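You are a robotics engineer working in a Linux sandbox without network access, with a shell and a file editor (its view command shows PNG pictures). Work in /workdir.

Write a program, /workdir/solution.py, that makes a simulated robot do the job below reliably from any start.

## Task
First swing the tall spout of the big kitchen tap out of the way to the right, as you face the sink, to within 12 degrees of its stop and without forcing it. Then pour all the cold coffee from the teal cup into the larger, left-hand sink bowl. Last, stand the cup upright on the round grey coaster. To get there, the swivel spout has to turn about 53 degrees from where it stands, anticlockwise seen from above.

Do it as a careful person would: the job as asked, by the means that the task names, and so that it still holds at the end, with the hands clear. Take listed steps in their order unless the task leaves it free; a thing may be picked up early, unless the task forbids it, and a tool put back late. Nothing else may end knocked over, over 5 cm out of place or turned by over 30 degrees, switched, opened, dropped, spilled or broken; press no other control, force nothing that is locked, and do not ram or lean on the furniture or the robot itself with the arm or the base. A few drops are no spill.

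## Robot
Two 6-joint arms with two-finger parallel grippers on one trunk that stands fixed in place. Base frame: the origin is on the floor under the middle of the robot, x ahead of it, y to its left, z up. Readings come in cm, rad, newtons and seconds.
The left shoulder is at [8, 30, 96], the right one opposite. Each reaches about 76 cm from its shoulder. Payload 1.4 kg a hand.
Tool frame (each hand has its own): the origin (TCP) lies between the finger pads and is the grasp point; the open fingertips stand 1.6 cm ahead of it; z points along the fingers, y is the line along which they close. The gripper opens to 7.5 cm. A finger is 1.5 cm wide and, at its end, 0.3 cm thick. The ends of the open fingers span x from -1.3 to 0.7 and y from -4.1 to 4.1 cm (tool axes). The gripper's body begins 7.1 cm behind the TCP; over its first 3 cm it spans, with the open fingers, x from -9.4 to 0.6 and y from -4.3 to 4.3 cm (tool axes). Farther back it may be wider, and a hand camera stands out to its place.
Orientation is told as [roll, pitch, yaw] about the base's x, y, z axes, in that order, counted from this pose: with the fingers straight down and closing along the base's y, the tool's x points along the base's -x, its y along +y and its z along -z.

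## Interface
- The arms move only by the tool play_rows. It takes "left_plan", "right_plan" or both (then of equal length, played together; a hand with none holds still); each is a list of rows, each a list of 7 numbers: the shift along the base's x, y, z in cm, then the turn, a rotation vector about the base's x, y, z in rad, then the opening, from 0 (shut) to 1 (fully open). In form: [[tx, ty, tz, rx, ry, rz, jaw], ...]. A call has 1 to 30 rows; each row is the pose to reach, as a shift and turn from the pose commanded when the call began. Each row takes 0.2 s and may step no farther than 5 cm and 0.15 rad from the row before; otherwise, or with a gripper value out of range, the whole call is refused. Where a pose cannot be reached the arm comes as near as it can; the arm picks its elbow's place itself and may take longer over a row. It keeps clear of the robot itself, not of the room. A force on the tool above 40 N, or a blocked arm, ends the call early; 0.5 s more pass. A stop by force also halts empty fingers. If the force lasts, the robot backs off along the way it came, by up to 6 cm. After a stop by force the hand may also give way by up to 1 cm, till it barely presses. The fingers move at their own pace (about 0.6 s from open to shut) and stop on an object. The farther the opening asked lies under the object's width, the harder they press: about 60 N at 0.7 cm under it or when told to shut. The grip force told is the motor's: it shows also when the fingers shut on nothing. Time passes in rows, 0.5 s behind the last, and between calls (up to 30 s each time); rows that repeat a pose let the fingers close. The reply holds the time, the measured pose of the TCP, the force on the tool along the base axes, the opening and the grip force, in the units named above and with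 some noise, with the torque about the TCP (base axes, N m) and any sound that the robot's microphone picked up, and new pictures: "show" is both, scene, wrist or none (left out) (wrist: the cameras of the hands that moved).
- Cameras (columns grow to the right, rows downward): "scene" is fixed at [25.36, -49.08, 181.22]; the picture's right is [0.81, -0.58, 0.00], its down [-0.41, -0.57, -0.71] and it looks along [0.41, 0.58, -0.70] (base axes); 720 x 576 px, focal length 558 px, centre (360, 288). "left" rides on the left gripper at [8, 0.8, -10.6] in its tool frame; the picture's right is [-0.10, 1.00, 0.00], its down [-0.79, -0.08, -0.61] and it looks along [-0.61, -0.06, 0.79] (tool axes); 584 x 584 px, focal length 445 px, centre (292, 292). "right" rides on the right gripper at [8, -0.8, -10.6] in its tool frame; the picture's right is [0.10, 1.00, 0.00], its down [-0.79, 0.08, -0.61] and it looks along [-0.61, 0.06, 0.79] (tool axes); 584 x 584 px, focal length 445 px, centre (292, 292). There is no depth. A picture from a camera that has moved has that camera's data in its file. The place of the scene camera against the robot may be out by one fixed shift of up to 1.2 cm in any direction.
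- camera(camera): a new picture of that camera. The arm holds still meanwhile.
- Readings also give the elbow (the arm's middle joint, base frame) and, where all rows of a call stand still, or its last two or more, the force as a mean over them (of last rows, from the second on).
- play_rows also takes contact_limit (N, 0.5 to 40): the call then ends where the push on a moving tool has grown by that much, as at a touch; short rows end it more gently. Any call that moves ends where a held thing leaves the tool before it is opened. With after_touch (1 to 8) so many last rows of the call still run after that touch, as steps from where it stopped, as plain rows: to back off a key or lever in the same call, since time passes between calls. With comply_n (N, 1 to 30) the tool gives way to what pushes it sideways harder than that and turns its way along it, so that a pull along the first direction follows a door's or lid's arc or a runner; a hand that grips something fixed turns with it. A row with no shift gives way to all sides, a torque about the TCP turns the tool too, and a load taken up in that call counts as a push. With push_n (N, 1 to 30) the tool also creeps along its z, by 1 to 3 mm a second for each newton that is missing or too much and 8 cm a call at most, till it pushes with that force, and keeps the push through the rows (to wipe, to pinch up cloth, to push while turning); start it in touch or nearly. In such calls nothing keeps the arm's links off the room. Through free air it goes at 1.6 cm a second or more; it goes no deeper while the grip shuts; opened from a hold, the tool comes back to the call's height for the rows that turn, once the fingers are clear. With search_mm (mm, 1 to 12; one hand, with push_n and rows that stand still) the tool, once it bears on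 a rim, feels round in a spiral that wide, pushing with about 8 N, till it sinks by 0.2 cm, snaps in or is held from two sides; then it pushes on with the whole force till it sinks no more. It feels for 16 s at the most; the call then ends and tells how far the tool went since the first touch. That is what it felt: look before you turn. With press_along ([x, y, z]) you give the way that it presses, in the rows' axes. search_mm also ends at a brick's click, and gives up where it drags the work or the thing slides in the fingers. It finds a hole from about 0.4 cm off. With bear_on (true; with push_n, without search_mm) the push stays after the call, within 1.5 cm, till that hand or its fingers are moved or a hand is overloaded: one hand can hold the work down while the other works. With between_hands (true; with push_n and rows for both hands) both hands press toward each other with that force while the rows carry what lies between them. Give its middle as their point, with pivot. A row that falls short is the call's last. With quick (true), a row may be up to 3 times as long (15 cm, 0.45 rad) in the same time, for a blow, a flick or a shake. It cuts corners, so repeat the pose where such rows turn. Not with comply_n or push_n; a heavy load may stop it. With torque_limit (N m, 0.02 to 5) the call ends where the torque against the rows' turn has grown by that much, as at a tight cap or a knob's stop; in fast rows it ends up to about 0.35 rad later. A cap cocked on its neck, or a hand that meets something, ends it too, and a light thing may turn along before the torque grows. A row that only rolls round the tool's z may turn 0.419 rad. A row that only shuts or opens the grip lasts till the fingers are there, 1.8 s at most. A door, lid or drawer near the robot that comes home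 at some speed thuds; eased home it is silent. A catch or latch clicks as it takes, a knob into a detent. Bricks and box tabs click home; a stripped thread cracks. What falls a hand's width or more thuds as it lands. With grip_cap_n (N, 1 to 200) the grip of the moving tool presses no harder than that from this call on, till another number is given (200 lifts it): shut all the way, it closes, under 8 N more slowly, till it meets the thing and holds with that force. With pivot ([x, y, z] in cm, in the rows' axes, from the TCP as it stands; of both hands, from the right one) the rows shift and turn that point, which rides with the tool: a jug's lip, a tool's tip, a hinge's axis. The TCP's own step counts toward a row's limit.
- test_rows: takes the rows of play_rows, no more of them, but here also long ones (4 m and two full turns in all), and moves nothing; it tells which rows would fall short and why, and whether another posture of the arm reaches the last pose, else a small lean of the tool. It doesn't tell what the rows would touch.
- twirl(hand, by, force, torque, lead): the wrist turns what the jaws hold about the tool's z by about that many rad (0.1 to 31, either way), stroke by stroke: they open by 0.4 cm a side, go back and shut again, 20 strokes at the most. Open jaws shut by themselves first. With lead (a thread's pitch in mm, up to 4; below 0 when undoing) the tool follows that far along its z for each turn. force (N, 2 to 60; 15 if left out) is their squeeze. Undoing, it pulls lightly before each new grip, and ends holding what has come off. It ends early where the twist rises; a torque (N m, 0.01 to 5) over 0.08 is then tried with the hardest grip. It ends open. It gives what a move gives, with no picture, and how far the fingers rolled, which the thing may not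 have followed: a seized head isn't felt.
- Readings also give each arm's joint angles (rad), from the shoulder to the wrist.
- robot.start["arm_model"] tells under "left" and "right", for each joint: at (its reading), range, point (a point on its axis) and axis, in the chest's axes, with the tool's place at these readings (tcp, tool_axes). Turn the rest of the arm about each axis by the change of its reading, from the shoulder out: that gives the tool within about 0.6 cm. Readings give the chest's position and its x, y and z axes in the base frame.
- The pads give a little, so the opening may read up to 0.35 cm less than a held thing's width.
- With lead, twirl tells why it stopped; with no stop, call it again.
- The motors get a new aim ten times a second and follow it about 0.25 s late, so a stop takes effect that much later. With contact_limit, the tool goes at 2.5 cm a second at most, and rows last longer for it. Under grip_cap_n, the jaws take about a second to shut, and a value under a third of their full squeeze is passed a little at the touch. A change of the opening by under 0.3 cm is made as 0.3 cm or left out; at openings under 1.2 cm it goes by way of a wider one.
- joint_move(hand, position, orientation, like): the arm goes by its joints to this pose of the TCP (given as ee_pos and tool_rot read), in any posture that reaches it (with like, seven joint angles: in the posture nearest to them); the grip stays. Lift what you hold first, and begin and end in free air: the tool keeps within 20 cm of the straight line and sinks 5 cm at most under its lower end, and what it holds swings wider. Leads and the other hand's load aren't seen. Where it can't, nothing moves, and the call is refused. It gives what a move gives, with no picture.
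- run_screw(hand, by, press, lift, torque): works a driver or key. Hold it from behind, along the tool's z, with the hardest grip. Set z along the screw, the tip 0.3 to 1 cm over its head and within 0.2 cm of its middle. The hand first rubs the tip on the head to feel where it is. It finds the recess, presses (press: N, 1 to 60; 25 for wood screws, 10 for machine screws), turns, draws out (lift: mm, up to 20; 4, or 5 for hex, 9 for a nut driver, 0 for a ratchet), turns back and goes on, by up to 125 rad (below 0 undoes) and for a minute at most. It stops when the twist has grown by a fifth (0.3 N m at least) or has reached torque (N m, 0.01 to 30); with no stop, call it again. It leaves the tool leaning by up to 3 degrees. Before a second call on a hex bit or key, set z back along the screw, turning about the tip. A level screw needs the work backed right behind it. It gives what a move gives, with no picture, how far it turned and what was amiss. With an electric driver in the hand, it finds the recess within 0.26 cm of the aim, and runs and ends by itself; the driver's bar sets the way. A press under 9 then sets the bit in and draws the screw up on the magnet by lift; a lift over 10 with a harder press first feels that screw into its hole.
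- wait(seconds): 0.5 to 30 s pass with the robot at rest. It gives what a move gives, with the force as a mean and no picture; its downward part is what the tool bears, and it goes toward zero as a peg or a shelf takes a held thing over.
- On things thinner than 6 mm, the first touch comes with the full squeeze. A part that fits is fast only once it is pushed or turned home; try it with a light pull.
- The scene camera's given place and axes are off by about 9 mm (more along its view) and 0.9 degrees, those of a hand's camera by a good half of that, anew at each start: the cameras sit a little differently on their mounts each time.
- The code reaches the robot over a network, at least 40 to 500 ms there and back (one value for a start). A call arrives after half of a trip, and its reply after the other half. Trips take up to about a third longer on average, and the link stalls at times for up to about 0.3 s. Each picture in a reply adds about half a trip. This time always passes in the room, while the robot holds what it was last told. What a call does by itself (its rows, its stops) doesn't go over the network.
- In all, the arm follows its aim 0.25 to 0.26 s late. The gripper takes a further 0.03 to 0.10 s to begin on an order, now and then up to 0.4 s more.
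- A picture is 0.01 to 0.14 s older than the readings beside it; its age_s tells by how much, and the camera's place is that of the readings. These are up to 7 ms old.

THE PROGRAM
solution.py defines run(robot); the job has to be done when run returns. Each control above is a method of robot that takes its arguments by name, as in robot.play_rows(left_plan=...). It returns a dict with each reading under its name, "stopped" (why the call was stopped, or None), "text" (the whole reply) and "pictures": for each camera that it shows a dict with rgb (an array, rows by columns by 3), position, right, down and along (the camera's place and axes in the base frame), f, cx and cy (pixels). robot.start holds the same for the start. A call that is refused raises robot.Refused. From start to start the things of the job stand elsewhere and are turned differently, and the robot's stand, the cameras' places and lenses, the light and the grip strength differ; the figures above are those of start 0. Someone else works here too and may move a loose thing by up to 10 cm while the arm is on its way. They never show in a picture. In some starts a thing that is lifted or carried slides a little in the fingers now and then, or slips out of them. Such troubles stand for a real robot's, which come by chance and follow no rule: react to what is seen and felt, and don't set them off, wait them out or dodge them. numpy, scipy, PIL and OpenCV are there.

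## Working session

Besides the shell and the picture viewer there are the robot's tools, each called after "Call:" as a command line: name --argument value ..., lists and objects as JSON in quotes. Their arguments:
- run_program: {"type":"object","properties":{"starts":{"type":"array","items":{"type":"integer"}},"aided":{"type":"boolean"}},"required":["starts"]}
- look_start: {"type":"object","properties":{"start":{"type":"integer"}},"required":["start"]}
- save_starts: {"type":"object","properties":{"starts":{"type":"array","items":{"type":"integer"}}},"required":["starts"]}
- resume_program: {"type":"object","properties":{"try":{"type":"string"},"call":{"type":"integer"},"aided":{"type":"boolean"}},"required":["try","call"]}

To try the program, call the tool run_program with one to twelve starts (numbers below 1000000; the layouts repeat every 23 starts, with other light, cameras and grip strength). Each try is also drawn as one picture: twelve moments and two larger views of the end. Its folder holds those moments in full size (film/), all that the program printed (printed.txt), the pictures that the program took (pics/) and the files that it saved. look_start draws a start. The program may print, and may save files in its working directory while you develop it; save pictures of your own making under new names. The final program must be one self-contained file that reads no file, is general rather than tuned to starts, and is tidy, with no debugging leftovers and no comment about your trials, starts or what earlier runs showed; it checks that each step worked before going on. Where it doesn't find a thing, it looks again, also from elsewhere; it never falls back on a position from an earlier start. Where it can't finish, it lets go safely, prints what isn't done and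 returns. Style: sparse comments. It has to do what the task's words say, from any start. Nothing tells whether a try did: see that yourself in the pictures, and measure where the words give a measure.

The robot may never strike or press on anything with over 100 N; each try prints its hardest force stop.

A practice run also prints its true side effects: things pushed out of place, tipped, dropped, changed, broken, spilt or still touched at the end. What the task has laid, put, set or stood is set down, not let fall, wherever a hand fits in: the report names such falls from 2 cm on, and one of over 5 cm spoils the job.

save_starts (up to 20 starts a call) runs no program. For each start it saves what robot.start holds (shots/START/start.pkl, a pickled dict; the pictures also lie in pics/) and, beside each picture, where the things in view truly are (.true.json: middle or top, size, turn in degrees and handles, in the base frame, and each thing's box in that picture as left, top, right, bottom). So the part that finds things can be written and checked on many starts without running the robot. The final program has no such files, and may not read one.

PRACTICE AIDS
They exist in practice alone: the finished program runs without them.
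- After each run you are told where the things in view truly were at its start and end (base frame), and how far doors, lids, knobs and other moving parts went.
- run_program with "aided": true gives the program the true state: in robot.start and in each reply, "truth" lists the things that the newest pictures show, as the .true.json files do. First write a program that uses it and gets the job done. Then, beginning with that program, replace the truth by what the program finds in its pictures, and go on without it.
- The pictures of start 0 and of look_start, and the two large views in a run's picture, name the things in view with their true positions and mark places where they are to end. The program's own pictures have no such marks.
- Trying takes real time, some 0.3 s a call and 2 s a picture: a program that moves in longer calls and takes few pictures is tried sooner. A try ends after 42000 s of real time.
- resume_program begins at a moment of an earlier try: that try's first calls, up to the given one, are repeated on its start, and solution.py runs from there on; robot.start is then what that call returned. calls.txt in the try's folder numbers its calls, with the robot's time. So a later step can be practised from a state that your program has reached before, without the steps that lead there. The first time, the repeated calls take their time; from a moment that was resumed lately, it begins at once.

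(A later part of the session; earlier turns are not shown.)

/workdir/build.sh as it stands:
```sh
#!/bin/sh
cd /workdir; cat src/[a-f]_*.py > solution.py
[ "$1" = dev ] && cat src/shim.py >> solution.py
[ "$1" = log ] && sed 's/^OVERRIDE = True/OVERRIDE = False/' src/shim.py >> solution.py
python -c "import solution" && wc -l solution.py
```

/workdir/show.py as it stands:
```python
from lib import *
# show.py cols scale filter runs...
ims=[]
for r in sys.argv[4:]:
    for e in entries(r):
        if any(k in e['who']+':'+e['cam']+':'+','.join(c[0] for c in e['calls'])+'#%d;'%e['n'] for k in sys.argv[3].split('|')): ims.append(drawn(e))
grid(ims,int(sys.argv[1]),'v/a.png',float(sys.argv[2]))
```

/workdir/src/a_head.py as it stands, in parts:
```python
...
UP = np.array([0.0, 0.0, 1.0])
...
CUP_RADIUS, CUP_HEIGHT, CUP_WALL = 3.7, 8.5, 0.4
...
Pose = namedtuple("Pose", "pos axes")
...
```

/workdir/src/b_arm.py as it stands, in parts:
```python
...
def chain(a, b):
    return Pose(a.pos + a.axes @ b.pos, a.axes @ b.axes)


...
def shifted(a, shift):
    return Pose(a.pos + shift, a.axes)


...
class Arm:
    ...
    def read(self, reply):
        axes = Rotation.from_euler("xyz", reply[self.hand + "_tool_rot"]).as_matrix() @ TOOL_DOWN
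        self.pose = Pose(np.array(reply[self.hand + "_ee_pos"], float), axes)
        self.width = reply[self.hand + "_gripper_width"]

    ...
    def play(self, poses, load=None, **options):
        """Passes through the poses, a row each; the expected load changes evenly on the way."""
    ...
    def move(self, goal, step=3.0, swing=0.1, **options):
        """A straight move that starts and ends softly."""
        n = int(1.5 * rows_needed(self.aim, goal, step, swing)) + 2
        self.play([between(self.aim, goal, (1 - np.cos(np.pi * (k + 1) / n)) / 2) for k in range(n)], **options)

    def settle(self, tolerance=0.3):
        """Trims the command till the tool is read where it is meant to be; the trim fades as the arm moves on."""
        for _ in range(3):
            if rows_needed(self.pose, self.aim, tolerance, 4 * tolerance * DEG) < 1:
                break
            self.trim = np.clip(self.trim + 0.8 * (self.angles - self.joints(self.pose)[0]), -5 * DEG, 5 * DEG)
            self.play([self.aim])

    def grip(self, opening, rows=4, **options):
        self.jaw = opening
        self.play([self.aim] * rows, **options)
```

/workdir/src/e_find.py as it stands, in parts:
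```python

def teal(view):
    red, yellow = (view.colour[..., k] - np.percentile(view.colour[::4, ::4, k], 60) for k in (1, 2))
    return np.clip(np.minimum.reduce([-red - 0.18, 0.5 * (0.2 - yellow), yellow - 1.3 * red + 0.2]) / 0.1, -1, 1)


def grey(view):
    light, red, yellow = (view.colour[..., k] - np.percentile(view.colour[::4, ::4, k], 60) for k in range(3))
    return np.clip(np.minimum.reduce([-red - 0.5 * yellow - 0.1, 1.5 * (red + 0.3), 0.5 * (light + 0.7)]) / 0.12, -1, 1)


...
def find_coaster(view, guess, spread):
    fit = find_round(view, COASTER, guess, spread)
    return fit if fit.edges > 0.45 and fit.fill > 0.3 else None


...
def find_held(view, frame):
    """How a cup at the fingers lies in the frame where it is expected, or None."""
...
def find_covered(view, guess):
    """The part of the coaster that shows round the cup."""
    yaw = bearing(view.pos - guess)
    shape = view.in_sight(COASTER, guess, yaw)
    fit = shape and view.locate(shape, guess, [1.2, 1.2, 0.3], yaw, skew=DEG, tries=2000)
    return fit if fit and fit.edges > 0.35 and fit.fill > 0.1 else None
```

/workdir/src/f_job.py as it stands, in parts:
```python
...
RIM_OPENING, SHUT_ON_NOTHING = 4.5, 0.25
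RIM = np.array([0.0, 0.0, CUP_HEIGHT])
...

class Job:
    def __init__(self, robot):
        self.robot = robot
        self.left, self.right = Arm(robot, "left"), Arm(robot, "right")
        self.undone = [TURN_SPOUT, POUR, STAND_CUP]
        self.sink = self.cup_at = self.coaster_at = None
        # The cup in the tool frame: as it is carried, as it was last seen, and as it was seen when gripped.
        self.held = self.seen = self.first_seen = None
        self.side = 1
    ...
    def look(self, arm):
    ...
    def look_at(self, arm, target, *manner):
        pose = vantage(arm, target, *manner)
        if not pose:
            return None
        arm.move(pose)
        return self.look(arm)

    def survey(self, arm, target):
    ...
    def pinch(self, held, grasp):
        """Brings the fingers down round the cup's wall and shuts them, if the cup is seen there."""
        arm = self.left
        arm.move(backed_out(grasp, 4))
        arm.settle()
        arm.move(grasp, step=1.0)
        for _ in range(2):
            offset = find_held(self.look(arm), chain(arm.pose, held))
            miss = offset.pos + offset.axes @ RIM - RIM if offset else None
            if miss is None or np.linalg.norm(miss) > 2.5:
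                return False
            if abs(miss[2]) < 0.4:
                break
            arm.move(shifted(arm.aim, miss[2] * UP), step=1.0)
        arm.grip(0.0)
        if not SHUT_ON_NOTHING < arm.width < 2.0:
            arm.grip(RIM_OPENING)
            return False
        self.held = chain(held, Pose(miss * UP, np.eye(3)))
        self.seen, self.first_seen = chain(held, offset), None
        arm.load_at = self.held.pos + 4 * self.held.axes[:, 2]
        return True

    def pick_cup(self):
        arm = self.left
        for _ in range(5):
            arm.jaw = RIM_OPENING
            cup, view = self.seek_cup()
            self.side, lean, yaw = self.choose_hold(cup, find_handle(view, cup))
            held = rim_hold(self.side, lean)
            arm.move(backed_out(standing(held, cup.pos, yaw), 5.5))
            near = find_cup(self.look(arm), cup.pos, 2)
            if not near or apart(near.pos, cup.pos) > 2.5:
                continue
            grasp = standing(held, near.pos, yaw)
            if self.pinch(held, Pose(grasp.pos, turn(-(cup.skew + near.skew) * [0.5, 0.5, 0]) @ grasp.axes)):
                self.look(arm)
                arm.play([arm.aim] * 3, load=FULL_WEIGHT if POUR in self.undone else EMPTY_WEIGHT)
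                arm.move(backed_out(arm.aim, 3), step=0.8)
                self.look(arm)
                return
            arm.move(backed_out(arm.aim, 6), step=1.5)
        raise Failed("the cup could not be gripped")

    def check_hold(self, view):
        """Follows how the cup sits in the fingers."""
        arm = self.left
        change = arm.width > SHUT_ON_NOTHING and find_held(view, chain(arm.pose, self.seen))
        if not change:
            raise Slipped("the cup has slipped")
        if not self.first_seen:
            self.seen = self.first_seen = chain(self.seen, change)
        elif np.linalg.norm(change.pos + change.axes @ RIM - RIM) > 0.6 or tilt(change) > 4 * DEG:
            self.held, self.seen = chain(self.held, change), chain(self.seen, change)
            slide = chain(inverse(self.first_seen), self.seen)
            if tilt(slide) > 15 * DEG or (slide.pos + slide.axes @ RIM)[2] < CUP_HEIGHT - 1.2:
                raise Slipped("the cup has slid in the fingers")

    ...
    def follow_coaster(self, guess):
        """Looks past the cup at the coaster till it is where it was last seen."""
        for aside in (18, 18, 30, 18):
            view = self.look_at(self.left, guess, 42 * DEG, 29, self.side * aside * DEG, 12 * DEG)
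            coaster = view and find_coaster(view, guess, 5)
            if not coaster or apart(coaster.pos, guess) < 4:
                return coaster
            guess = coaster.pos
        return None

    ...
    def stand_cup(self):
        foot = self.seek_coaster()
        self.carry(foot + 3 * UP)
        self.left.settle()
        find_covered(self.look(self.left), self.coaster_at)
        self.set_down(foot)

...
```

```bash
cd /workdir && ls runs/008_start1; sed -n '/been swung/,$p' runs/008_start1/full.txt | sed 's/ F \[.*trim \[[^]]*\]//' | cut -c1-170; python show.py 5 0.55 'left' runs/008_start1
```

```text
calls.txt
film
film.png
full.txt
log.pkl
pics
printed.txt
solution.py
The spout has been swung by about 53 degrees.
   20 t49 swing_spout/park right [ 28. -30. 107.] err [ 0.09 -0.01  0.44] [ 0.2 -1.2  0.1] w 7.48 
FIT coaster #21 scene ok pos [40.73 22.97 91.36] yaw -112.2 skew [ 0.6 -0.2  0. ] edges 0.80 fill 0.65 ERR [ 0.73  2.57 -0.14]
FIT cup #22 scene ok pos [51.54 30.02 91.52] yaw -115.8 skew [-0.   0.2  0. ] edges 0.78 fill 0.95 ERR [-0.78  0.43  0.02]
   23 t53 pick_cup/seek_cup/follow_cup left [ 40.   30.  110.4] err [ 0.29 -0.02 -0.02] [ 0.2 -0.1  0.2] w 4.49 
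FIT cup #24 left ok pos [51.53 29.65 91.63] yaw 176.2 skew [0.4 4.5 0.1] edges 0.73 fill 0.81 ERR [-0.79  0.06  0.13]
FIT handle -112 ERR -2
   25 t56 pick_cup left [ 49.1  32.5 104. ] err [-0.05 -0.07 -0.29] [ 0.2  0.4 -0.4] w 4.49 
FIT cup #26 left ok pos [52.18 29.78 92.14] yaw 174.1 skew [0.2 2.1 0. ] edges 0.64 fill 0.77 ERR [-0.13  0.19  0.64]
   27 t58 pick_cup/pinch left [ 50.6  32.8 103. ] err [-0.07 -0.07 -0.41] [0.2 0.7 0. ] w 4.49 
   28 t59 pick_cup/pinch/settle left [ 50.6  32.8 103. ] err [ 0.06  0.03 -0.35] [-0.   0.3  0.1] w 4.49 
   29 t60 pick_cup/pinch/settle left [ 50.6  32.8 103. ] err [ 0.06  0.04 -0.34] [-0.1  0.2 -0. ] w 4.49 
   30 t61 pick_cup/pinch/settle left [ 50.6  32.8 103. ] err [ 0.06  0.04 -0.32] [-0.1  0.2 -0. ] w 4.49 
   31 t64 pick_cup/pinch left [52.7 33.1 99. ] err [-0.11 -0.12  0.17] [-0.1 -0.1 -0. ] w 4.49 
FIT held #32 ok rim [ 0.02 -0.1   0.03] [-0.8 -0.5 -0.3] edges 0.87 fill 0.99
   33 t66 pick_cup/pinch/grip left [52.7 33.1 99. ] err [-0.13 -0.18  0.06] [-0.4  0.1 -0.3] w 1.06 
   true cup [52.4, 28.1, 96.0] tilt 3 [91.4, 100.5] yaw -102.0
FIT held #34 ok rim [0.66 0.31 0.17] [ 1.9  2.  -1.7] edges 0.81 fill 0.99
   35 t68 pick_cup left [52.7 33.1 99. ] err [-0.06 -0.15  0.17] [-0.2 -0.1 -0.2] w 1.06 
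   36 t70 pick_cup left [ 51.1  32.9 102. ] err [ 0.06 -0.04  0.21] [-0.1 -0.3 -0.2] w 1.06 
   true cup [51.0, 28.1, 98.9] tilt 3 [94.4, 103.4] yaw -102.0
FIT held #37 ok rim [-0.2  -0.09 -0.03] [-0.2 -0.5  0.8] edges 0.76 fill 0.99
   38 t72 pour/carry left [ 48.2  32.7 101.4] err [-0.03 -0.02  0.11] [ 0.3 -0.3  0.1] w 1.06 
   39 t78 pour/carry left [ 49.7  11.9 101.4] err [-0.    0.1  -0.12] [0.2 0.3 0.3] w 0.99 
   40 t81 pour left [ 57.6   4.3 101.4] err [0.07 0.11 0.05] [ 0.2 -0.1  0.1] w 0.94 
   true cup [55.1, 1.3, 97.6] tilt 2 [93.1, 102.1] yaw -135.0
FIT held #41 ok rim [-0.13 -0.19 -0.15] [-1.   1.9  0.2] edges 0.80 fill 0.97
   42 t84 pour left [ 65.1  -1.9 104.6] err [0.11 0.11 0.1 ] [-0.1  0.2  0.3] w 0.94 
   43 t91 pour left [ 59.7  -7.7 106.4] err [ 0.12  0.12 -0.28] [-0.   0.6  0. ] w 0.92 
   44 t94 pour left [ 59.7  -7.7 106.4] err [ 0.1   0.1  -0.33] [0.1 0.6 0. ] w 0.92 
   true cup [64.9, -5.5, 101.0] tilt 109 [93.4, 108.6] yaw 63.0
FIT held #45 ok rim [-0.25 -0.09 -0.17] [-0.4  2.6  0.4] edges 0.73 fill 0.89
The cup has been tipped by about 111 degrees over the big bowl.
   46 t100 pour/leave_bowl left [ 57.6   4.3 101.4] err [-0.01 -0.25 -0.3 ] [ 0.3  0.2 -0.6] w 0.92 
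   47 t104 pour/leave_bowl/carry left [ 46.8  11.9 102.4] err [-0.05 -0.01 -0.16] [0.3 0.2 0. ] w 0.92 
   48 t107 stand_cup/seek_coaster/follow_coaster left [ 30.5  18.2 104. ] err [0.05 0.07 0.21] [ 0.3 -0.3 -0.3] w 0.92 
   true cup [27.6, 14.4, 101.7] tilt 25 [95.7, 107.7] yaw -119.0
FIT held #49 ok rim [-0.4  -0.05 -0.06] [0.2 4.1 0.7] edges 0.81 fill 0.92
FIT coaster #49 left NONE pos [40.27 20.07 91.67] yaw 176.6 skew [0.8 2.1 0.9] edges 0.64 fill 0.25 ERR [ 0.27 -0.33  0.17]
   true cup [27.6, 14.4, 101.7] tilt 25 [95.7, 107.7] yaw -119.0
FIT coaster #50 scene ok pos [40.72 22.9  91.36] yaw -112.3 skew [ 0.6 -0.2  0. ] edges 0.79 fill 0.59 ERR [ 0.72  2.5  -0.14]
   51 t110 stand_cup/seek_coaster/follow_coaster left [ 30.5  18.2 104. ] err [0.08 0.11 0.22] [ 0.3 -0.3 -0.2] w 0.92 
   true cup [27.7, 14.4, 101.7] tilt 25 [95.7, 107.7] yaw -119.0
FIT held #52 ok rim [-0.03  0.03  0.01] [0.2 0.1 0.1] edges 0.79 fill 0.92
FIT coaster #52 left NONE pos [39.67 20.37 91.89] yaw 175.2 skew [ 2.   2.9 -0.4] edges 0.58 fill 0.19 ERR [-0.33 -0.03  0.39]
   53 t112 stand_cup/seek_coaster/survey left [ 30.4  28.9 104.9] err [-0.21 -0.02 -0.21] [ 0.5  0.4 -0.1] w 0.92 
   true cup [27.9, 24.1, 102.3] tilt 25 [96.2, 108.4] yaw -110.0
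FIT held #54 ok rim [ 0.36 -0.18 -0.13] [-1.7 -1.5 -0.8] edges 0.82 fill 0.97
FIT coaster #54 left NONE pos [59.85 44.21 91.59] yaw -161.6 skew [-1.3 -0.4 -0.1] edges 0.35 fill -0.00 ERR [19.85 23.81  0.09]
   55 t116 stand_cup/seek_coaster/survey left [ 28.6  39.3 104.9] err [ 0.03  0.03 -0.16] [ 0.   0.7 -0.1] w 0.92 
   true cup [28.7, 33.7, 102.5] tilt 25 [96.3, 108.6] yaw -85.0
FIT held #56 ok rim [ 0.14 -0.21 -0.03] [-1.2 -0.3 -0.1] edges 0.80 fill 0.99
FIT coaster #56 left NONE pos [34.58 54.24 91.47] yaw -133.6 skew [ 0.2 -0.3 -0.5] edges 0.18 fill 0.02 ERR [-5.42 33.84 -0.03]
   57 t120 stand_cup/seek_coaster/survey left [ 27.7  18.6 104.9] err [ 0.37 -0.06 -0.03] [-0.  -0.2  0.3] w 0.92 
   true cup [24.1, 15.6, 102.4] tilt 24 [96.4, 108.5] yaw -134.0
FIT held #58 ok rim [ 0.21 -0.13 -0.08] [-1.  -1.8 -0.4] edges 0.72 fill 0.80
FIT coaster #58 left NONE pos [40.37 19.85 91.58] yaw 167.0 skew [0.6 1.8 0.1] edges 0.87 fill 0.26 ERR [ 0.37 -0.55  0.08]
   59 t124 seek_coaster/survey/park left [ 28.  30. 107.] err [ 0.04  0.06 -0.06] [ 0.3  0.2 -0.1] w 0.92 
   true cup [25.9, 25.1, 104.8] tilt 27 [98.6, 111.0] yaw -107.0
FIT coaster #60 scene ok pos [40.73 22.99 91.36] yaw -112.2 skew [ 0.6 -0.2  0. ] edges 0.80 fill 0.64 ERR [ 0.73  2.59 -0.14]
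   61 t127 stand_cup/seek_coaster/follow_coaster left [ 30.5  18.3 104. ] err [-0.01  0.08 -0.38] [ 0.1  0.6 -0.1] w 0.92 
   true cup [27.6, 14.4, 101.2] tilt 25 [95.2, 107.3] yaw -118.0
FIT held #62 ok rim [-0.03  0.    0.04] [-0.2  0.5  0.3] edges 0.77 fill 0.95
FIT coaster #62 left ok pos [40.38 19.89 91.55] yaw 174.8 skew [ 0.6  2.2 -0.1] edges 0.66 fill 0.31 ERR [ 0.38 -0.51  0.05]
   63 t131 stand_cup/carry left [ 42.3  22.8 102. ] err [-0.01  0.01 -0.36] [0.1 0.7 0.1] w 0.92 
   64 t132 stand_cup/settle left [ 42.3  22.8 102. ] err [ 0.07  0.05 -0.37] [ 0.3  0.4 -0.1] w 0.92 
   65 t133 stand_cup/settle left [ 42.3  22.8 102. ] err [ 0.06  0.02 -0.36] [ 0.2  0.4 -0. ] w 0.92 
   66 t134 stand_cup/settle left [ 42.3  22.8 102. ] err [ 0.03  0.   -0.24] [ 0.1  0.2 -0. ] w 0.92 
   true cup [40.5, 18.5, 98.4] tilt 1 [94.0, 102.7] yaw -119.0
FIT held #67 ok rim [ 0.31 -0.15 -0.11] [-1.8 -1.3 -0.7] edges 0.74 fill 0.96
FIT covered #67 left NONE pos [ 0.23 -0.09 -0.02] yaw 159.7 skew [-1.8 -1.3 -0.7] edges 0.74 fill 0.96 ERR [-39.77 -20.49 -91.52]
   68 t137 stand_cup/set_down/carry left [42.3 22.8 99.5] err [ 0.13 -0.02  0.25] [-0.  -0.6 -0. ] w 0.92 
   69 t139 stand_cup/set_down left [42.3 22.8 99.5] err [0.14 0.   0.19] [-0.  -0.6  0.1] w 0.92 
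   70 t141 stand_cup/set_down/grip left [42.3 22.8 99.5] err [0.14 0.02 0.18] [-0.  -0.6  0.1] w 4.52 
   71 t144 stand_cup/set_down left [ 39.1  23.4 105.5] err [-0.02  0.    0.46] [-0.1 -1.  -0.2] w 4.52 
   72 t146 off_coaster left [ 29.9  23.  110.4] err [ 0.13  0.03 -0.1 ] [0.2 0.3 0.1] w 4.52 
FIT cup #73 left ok pos [40.92 19.53 92.1 ] yaw 160.0 skew [ 0.4  4.4 -0.1] edges 0.64 fill 0.84 ERR [-0.65 -0.55  0.6 ]
FIT covered #73 left ok pos [39.3  20.25 91.38] yaw 159.6 skew [-0.1 -0.5 -0. ] edges 0.79 fill 0.78 ERR [-0.7  -0.15 -0.12]
   74 t148 pick_cup/seek_cup/follow_cup left [ 29.8  22.9 110.9] err [-0.18  0.03  0.01] [0.1 0.  0. ] w 4.52 
FIT cup #75 left ok pos [40.82 19.56 92.21] yaw 160.7 skew [-0.   4.7  0.2] edges 0.68 fill 0.87 ERR [-0.75 -0.52  0.71]
FIT handle -120 ERR -1
   76 t152 pick_cup left [ 39.   22.8 104.6] err [-0.12  0.04  0.1 ] [ 0.1 -0.2 -0.3] w 4.52 
FIT cup #77 left ok pos [41.41 19.85 92.77] yaw 163.6 skew [ 2.2  3.5 -0.1] edges 0.62 fill 0.77 ERR [-0.17 -0.23  1.27]
   78 t154 pick_cup/pinch left [ 40.4  23.1 103.7] err [-0.17  0.07 -0.03] [-0.  -0.2  0.1] w 4.52 
   79 t156 pick_cup/pinch left [42.6 23.  99.7] err [-0.07 -0.01 -0.34] [-0.   0.4  0.2] w 4.52 
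FIT held #80 ok rim [-0.29  0.1   0.73] [0.3 4.  0.4] edges 0.75 fill 0.95
   81 t158 pick_cup/pinch left [ 42.6  23.  100.4] err [ 0.12 -0.01 -0.23] [ 0.   0.4 -0.1] w 4.52 
FIT held #82 ok rim [ 0.6   0.09 -0.25] [ 1.4 -1.6 -1.4] edges 0.71 fill 0.97
   83 t160 pick_cup/pinch/grip left [ 42.6  23.  100.4] err [ 0.16 -0.06 -0.02] [ 0.   0.2 -0.2] w 0.97 
   true cup [42.1, 18.2, 96.5] tilt 3 [92.0, 101.0] yaw -106.0
FIT held #84 ok rim [ 0.29 -0.19 -0.22] [-2.2  3.2 -1.1] edges 0.79 fill 0.95
   85 t162 pick_cup left [ 42.6  23.  100.4] err [0.23 0.   0.09] [ 0.1  0.  -0.1] w 0.97 
   86 t165 pick_cup left [ 41.   23.1 103.4] err [0.15 0.05 0.19] [ 0.1 -0.2 -0. ] w 0.97 
   true cup [40.5, 18.5, 99.6] tilt 3 [95.0, 104.1] yaw -105.0
FIT held #87 ok rim [-0.3  -0.03  0.06] [-0.2  2.   0.6] edges 0.77 fill 0.97
   88 t168 stand_cup/seek_coaster/follow_coaster left [ 28.7  16.4 104. ] err [ 0.18  0.03 -0.13] [ 0.4  0.1 -0.1] w 0.97 
   true cup [25.5, 12.8, 101.0] tilt 29 [95.0, 107.0] yaw -118.0
FIT held #89 ok rim [-0.13 -0.04  0.1 ] [ 0.2 -1.3  0.3] edges 0.77 fill 0.93
FIT coaster #89 left ok pos [40.48 19.82 91.55] yaw 177.5 skew [ 1.2  2.2 -0.2] edges 0.88 fill 0.31 ERR [ 0.38 -0.58  0.05]
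   90 t173 stand_cup/carry left [ 42.2  22.7 102.3] err [-0.05  0.04 -0.4 ] [0.2 0.8 0.2] w 0.97 
   91 t174 stand_cup/settle left [ 42.2  22.7 102.3] err [ 0.06 -0.02 -0.37] [ 0.1  0.4 -0.2] w 0.97 
   92 t175 stand_cup/settle left [ 42.2  22.7 102.3] err [ 0.07  0.03 -0.36] [ 0.1  0.4 -0.2] w 0.97 
   93 t176 stand_cup/settle left [ 42.2  22.7 102.3] err [ 0.07  0.01 -0.26] [ 0.   0.2 -0.1] w 0.97 
   true cup [40.6, 18.2, 98.1] tilt 1 [93.8, 102.5] yaw -115.0
FIT held #94 ok rim [-0.31 -0.09 -0.02] [-0.   0.4  0.5] edges 0.79 fill 0.99
FIT covered #94 left NONE pos [-0.27 -0.09 -0.02] yaw 158.4 skew [-0.   0.4  0.5] edges 0.79 fill 0.99 ERR [-40.37 -20.49 -91.52]
   95 t179 stand_cup/set_down/carry left [42.2 22.7 99.8] err [ 0.21 -0.07  0.44] [-0.2 -0.8 -0.2] w 0.97 
   96 t181 stand_cup/set_down left [42.2 22.7 99.8] err [0.15 0.   0.37] [-0.3 -0.9 -0. ] w 0.97 
   97 t183 stand_cup/set_down left [ 42.2  22.7 100.2] err [-0.07  0.04  0.04] [-0.  -0.1 -0.1] w 0.97 
   98 t185 stand_cup/set_down/grip left [ 42.2  22.7 100.2] err [-0.06  0.09  0.06] [-0.1 -0.1 -0. ] w 4.47 
   99 t188 stand_cup/set_down left [ 39.   23.4 106.2] err [-0.03  0.01  0.46] [-0.1 -0.6 -0.1] w 4.47 
   100 t190 off_coaster left [ 30.   22.9 110.4] err [ 0.11  0.   -0.07] [ 0.1  0.2 -0.1] w 4.47 
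FIT cup #101 left ok pos [41.02 19.02 92.25] yaw 158.9 skew [-1.4  3.4  0.1] edges 0.68 fill 0.79 ERR [-0.24 -0.92  0.75]
FIT covered #101 left ok pos [40.   19.68 91.61] yaw 158.1 skew [-0.  -0.3 -0. ] edges 0.74 fill 0.76 ERR [-0.1  -0.72  0.11]
The cup stands on the coaster.
   102 t193 withdraw/park left [ 28.  30. 107.] err [-0.1  -0.02 -0.08] [-0.  -0.3  0. ] w 4.47 
   103 t194 withdraw/park right [ 28. -30. 107.] err [-0.03  0.1   0.46] [ 0.2 -1.1  0.2] w 7.48 
```

View /workdir/v/a.png

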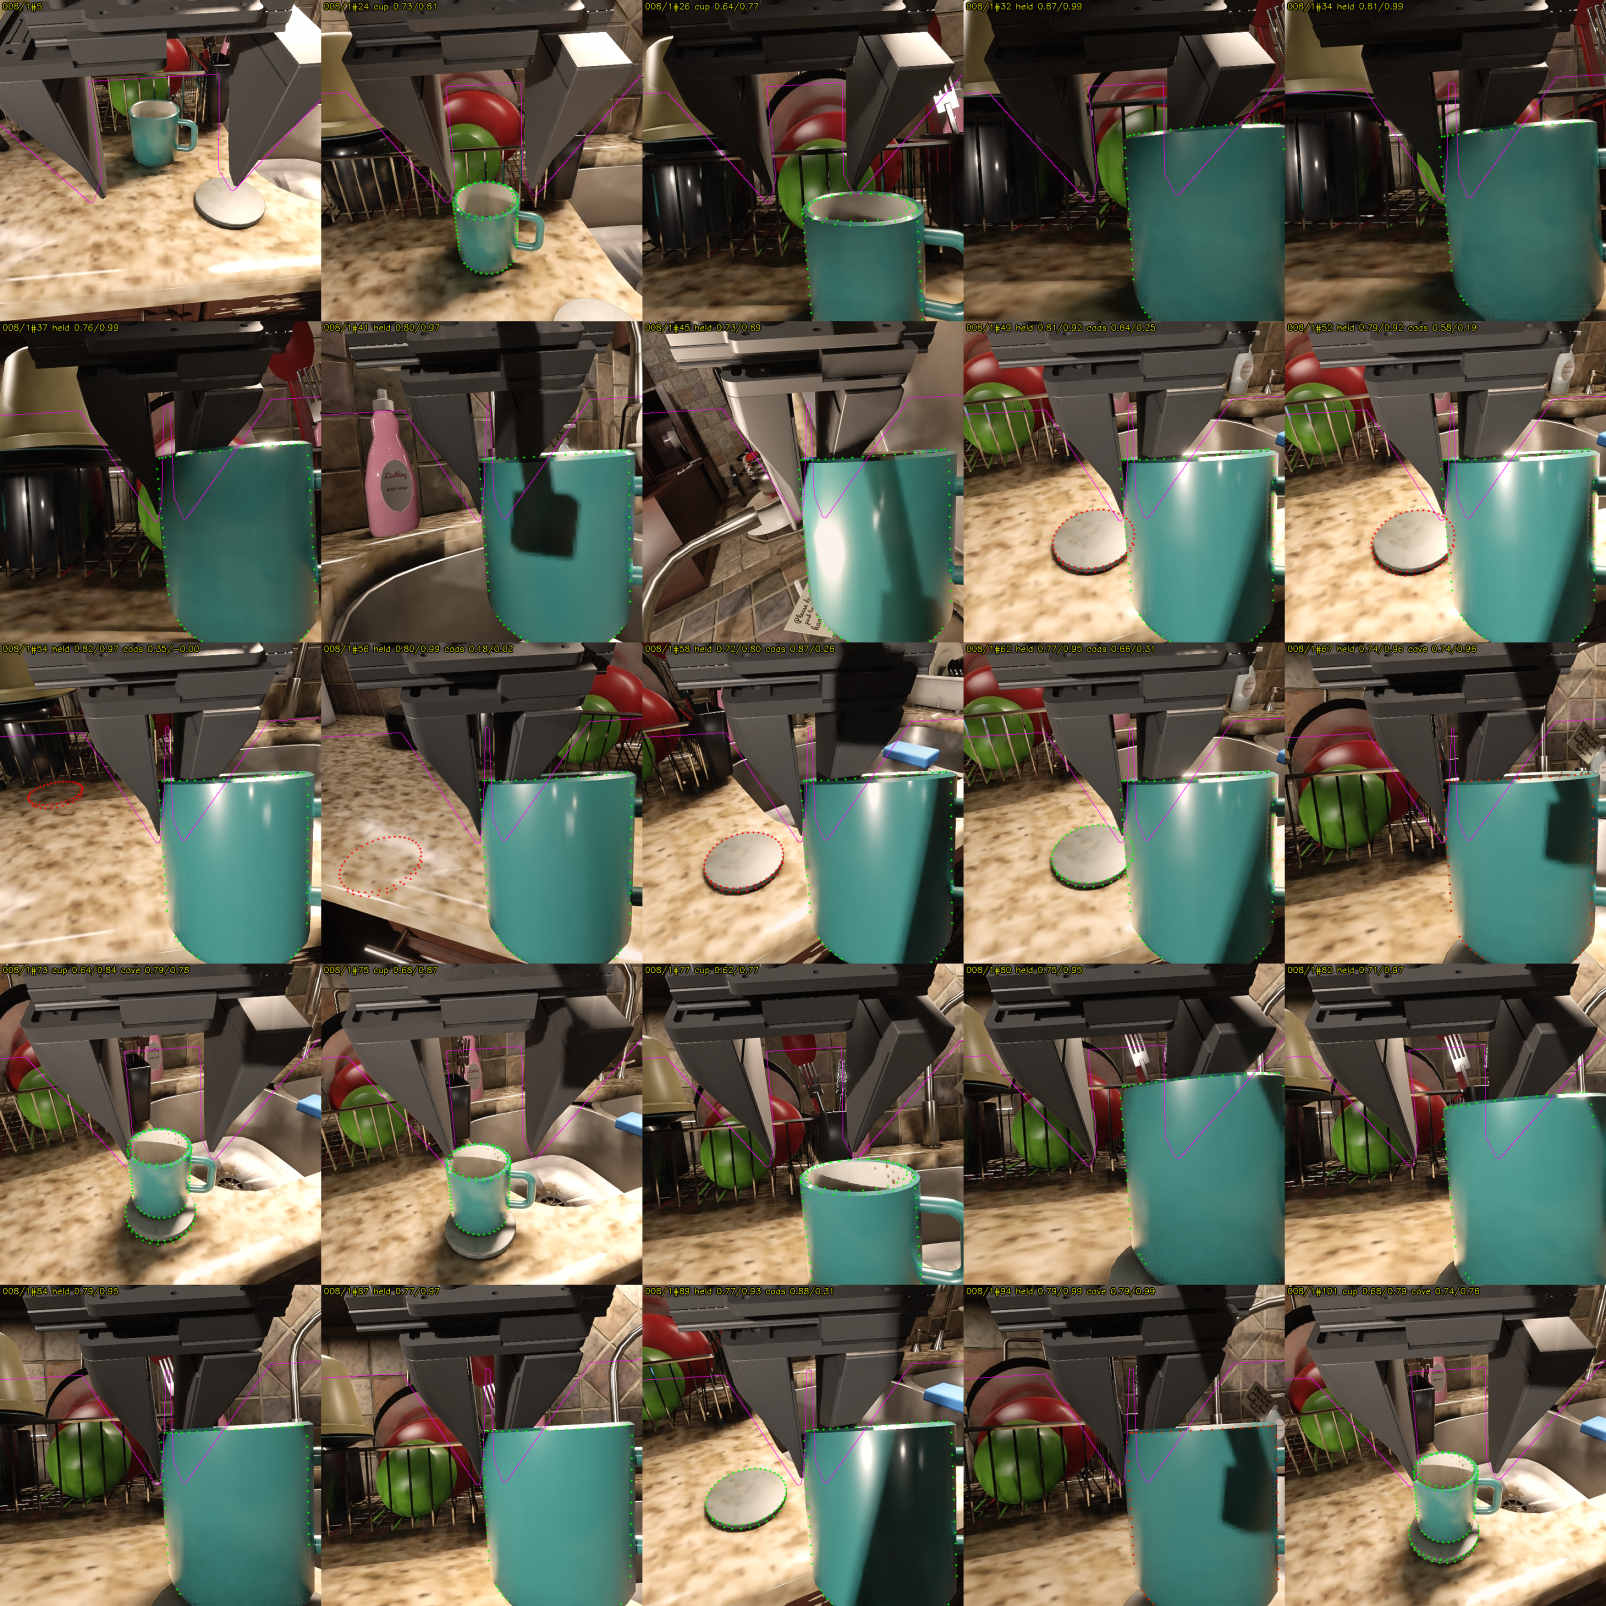

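```bash
cd /workdir && cat > ed.py <<'E'
def sub(f,a,b):
    f='/workdir/src/'+f;s=open(f).read(); assert s.count(a)==1,(f,a,s.count(a)); open(f,'w').write(s.replace(a,b))
E
python - <<'E'
from ed import sub
sub('e_find.py','''def teal(view):
    red, yellow = (view.colour[..., k] - np.percentile(view.colour[::4, ::4, k], 60) for k in (1, 2))
''','''def balanced(view):
    """Lightness, redness and yellowness against those of the counter, which fills most of a view."""
    usual = np.percentile(view.colour[::4, ::4][view.free[::4, ::4] > 0], 60, axis=0)
    return cv2.split(view.colour - usual.astype(np.float32))


def teal(view):
    _, red, yellow = balanced(view)
''')
sub('e_find.py','''    light, red, yellow = (view.colour[..., k] - np.percentile(view.colour[::4, ::4, k], 60) for k in range(3))
''','''    light, red, yellow = balanced(view)
''')
sub('e_find.py','''fit.edges > 0.45 and fit.fill > 0.3 else''','''fit.edges > 0.45 and fit.fill > 0.1 and fit.edges + fit.fill > 0.75 else''')
sub('b_arm.py','tolerance=0.3)','tolerance=0.45)')
sub('f_job.py','''        arm.grip(0.0)
        if not SHUT_ON_NOTHING < arm.width < 2.0:
            arm.grip(RIM_OPENING)
            return False
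        self.held = chain(held, Pose(miss * UP, np.eye(3)))
        self.seen, self.first_seen = chain(held, offset), None
        arm.load_at = self.held.pos + 4 * self.held.axes[:, 2]
        return True
''','''        arm.grip(0.0)
        offset = SHUT_ON_NOTHING < arm.width < 2.0 and find_held(self.look(arm), chain(arm.pose, held))
        if not offset:
            arm.grip(RIM_OPENING)
            return False
        self.held = chain(held, Pose(rim_shift(offset), np.eye(3)))
        self.seen = self.first_seen = chain(held, offset)
        arm.load_at = self.held.pos + 4 * self.held.axes[:, 2]
        return True
''')
sub('f_job.py','''            miss = offset.pos + offset.axes @ RIM - RIM if offset else None
            if miss is None or np.linalg.norm(miss) > 2.5:
                return False
            if abs(miss[2]) < 0.4:
                break
            arm.move(shifted(arm.aim, miss[2] * UP), step=1.0)
''','''            if not offset or np.linalg.norm(rim_shift(offset)) > 2.5:
                return False
            if abs(rim_shift(offset)[2]) < 0.4:
                break
            arm.move(shifted(arm.aim, rim_shift(offset) * UP), step=1.0)
''')
sub('f_job.py','''class Job:''','''def rim_shift(change):
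    return change.pos + change.axes @ RIM - RIM


class Job:''')
sub('f_job.py','''                self.look(arm)
                arm.play([arm.aim] * 3''','''                arm.play([arm.aim] * 3''')
sub('f_job.py','''        if not self.first_seen:
            self.seen = self.first_seen = chain(self.seen, change)
        elif np.linalg.norm(change.pos + change.axes @ RIM - RIM) > 0.6 or''','''        if np.linalg.norm(rim_shift(change)) > 0.6 or''')
sub('f_job.py','''(slide.pos + slide.axes @ RIM)[2] < CUP_HEIGHT - 1.2''','''rim_shift(slide)[2] < -1.2''')
sub('f_job.py','''        find_covered(self.look(self.left), self.coaster_at)
''','''        self.look(self.left)
''')
sub('f_job.py','''for aside in (18, 18, 30, 18):''','''for aside in (22, 22, 32, 22):''')
E
./build.sh log
cat > rep.sh <<'E'
#!/bin/sh
# rep.sh pattern runs...
p="$1"; shift
for r in "$@"; do echo "== $r"; grep -E "$p" $r/full.txt | sed 's/ F \[.*trim \[[^]]*\]//' | cut -c1-175; done
E
chmod +x rep.sh
```

```text
1141 solution.py
```

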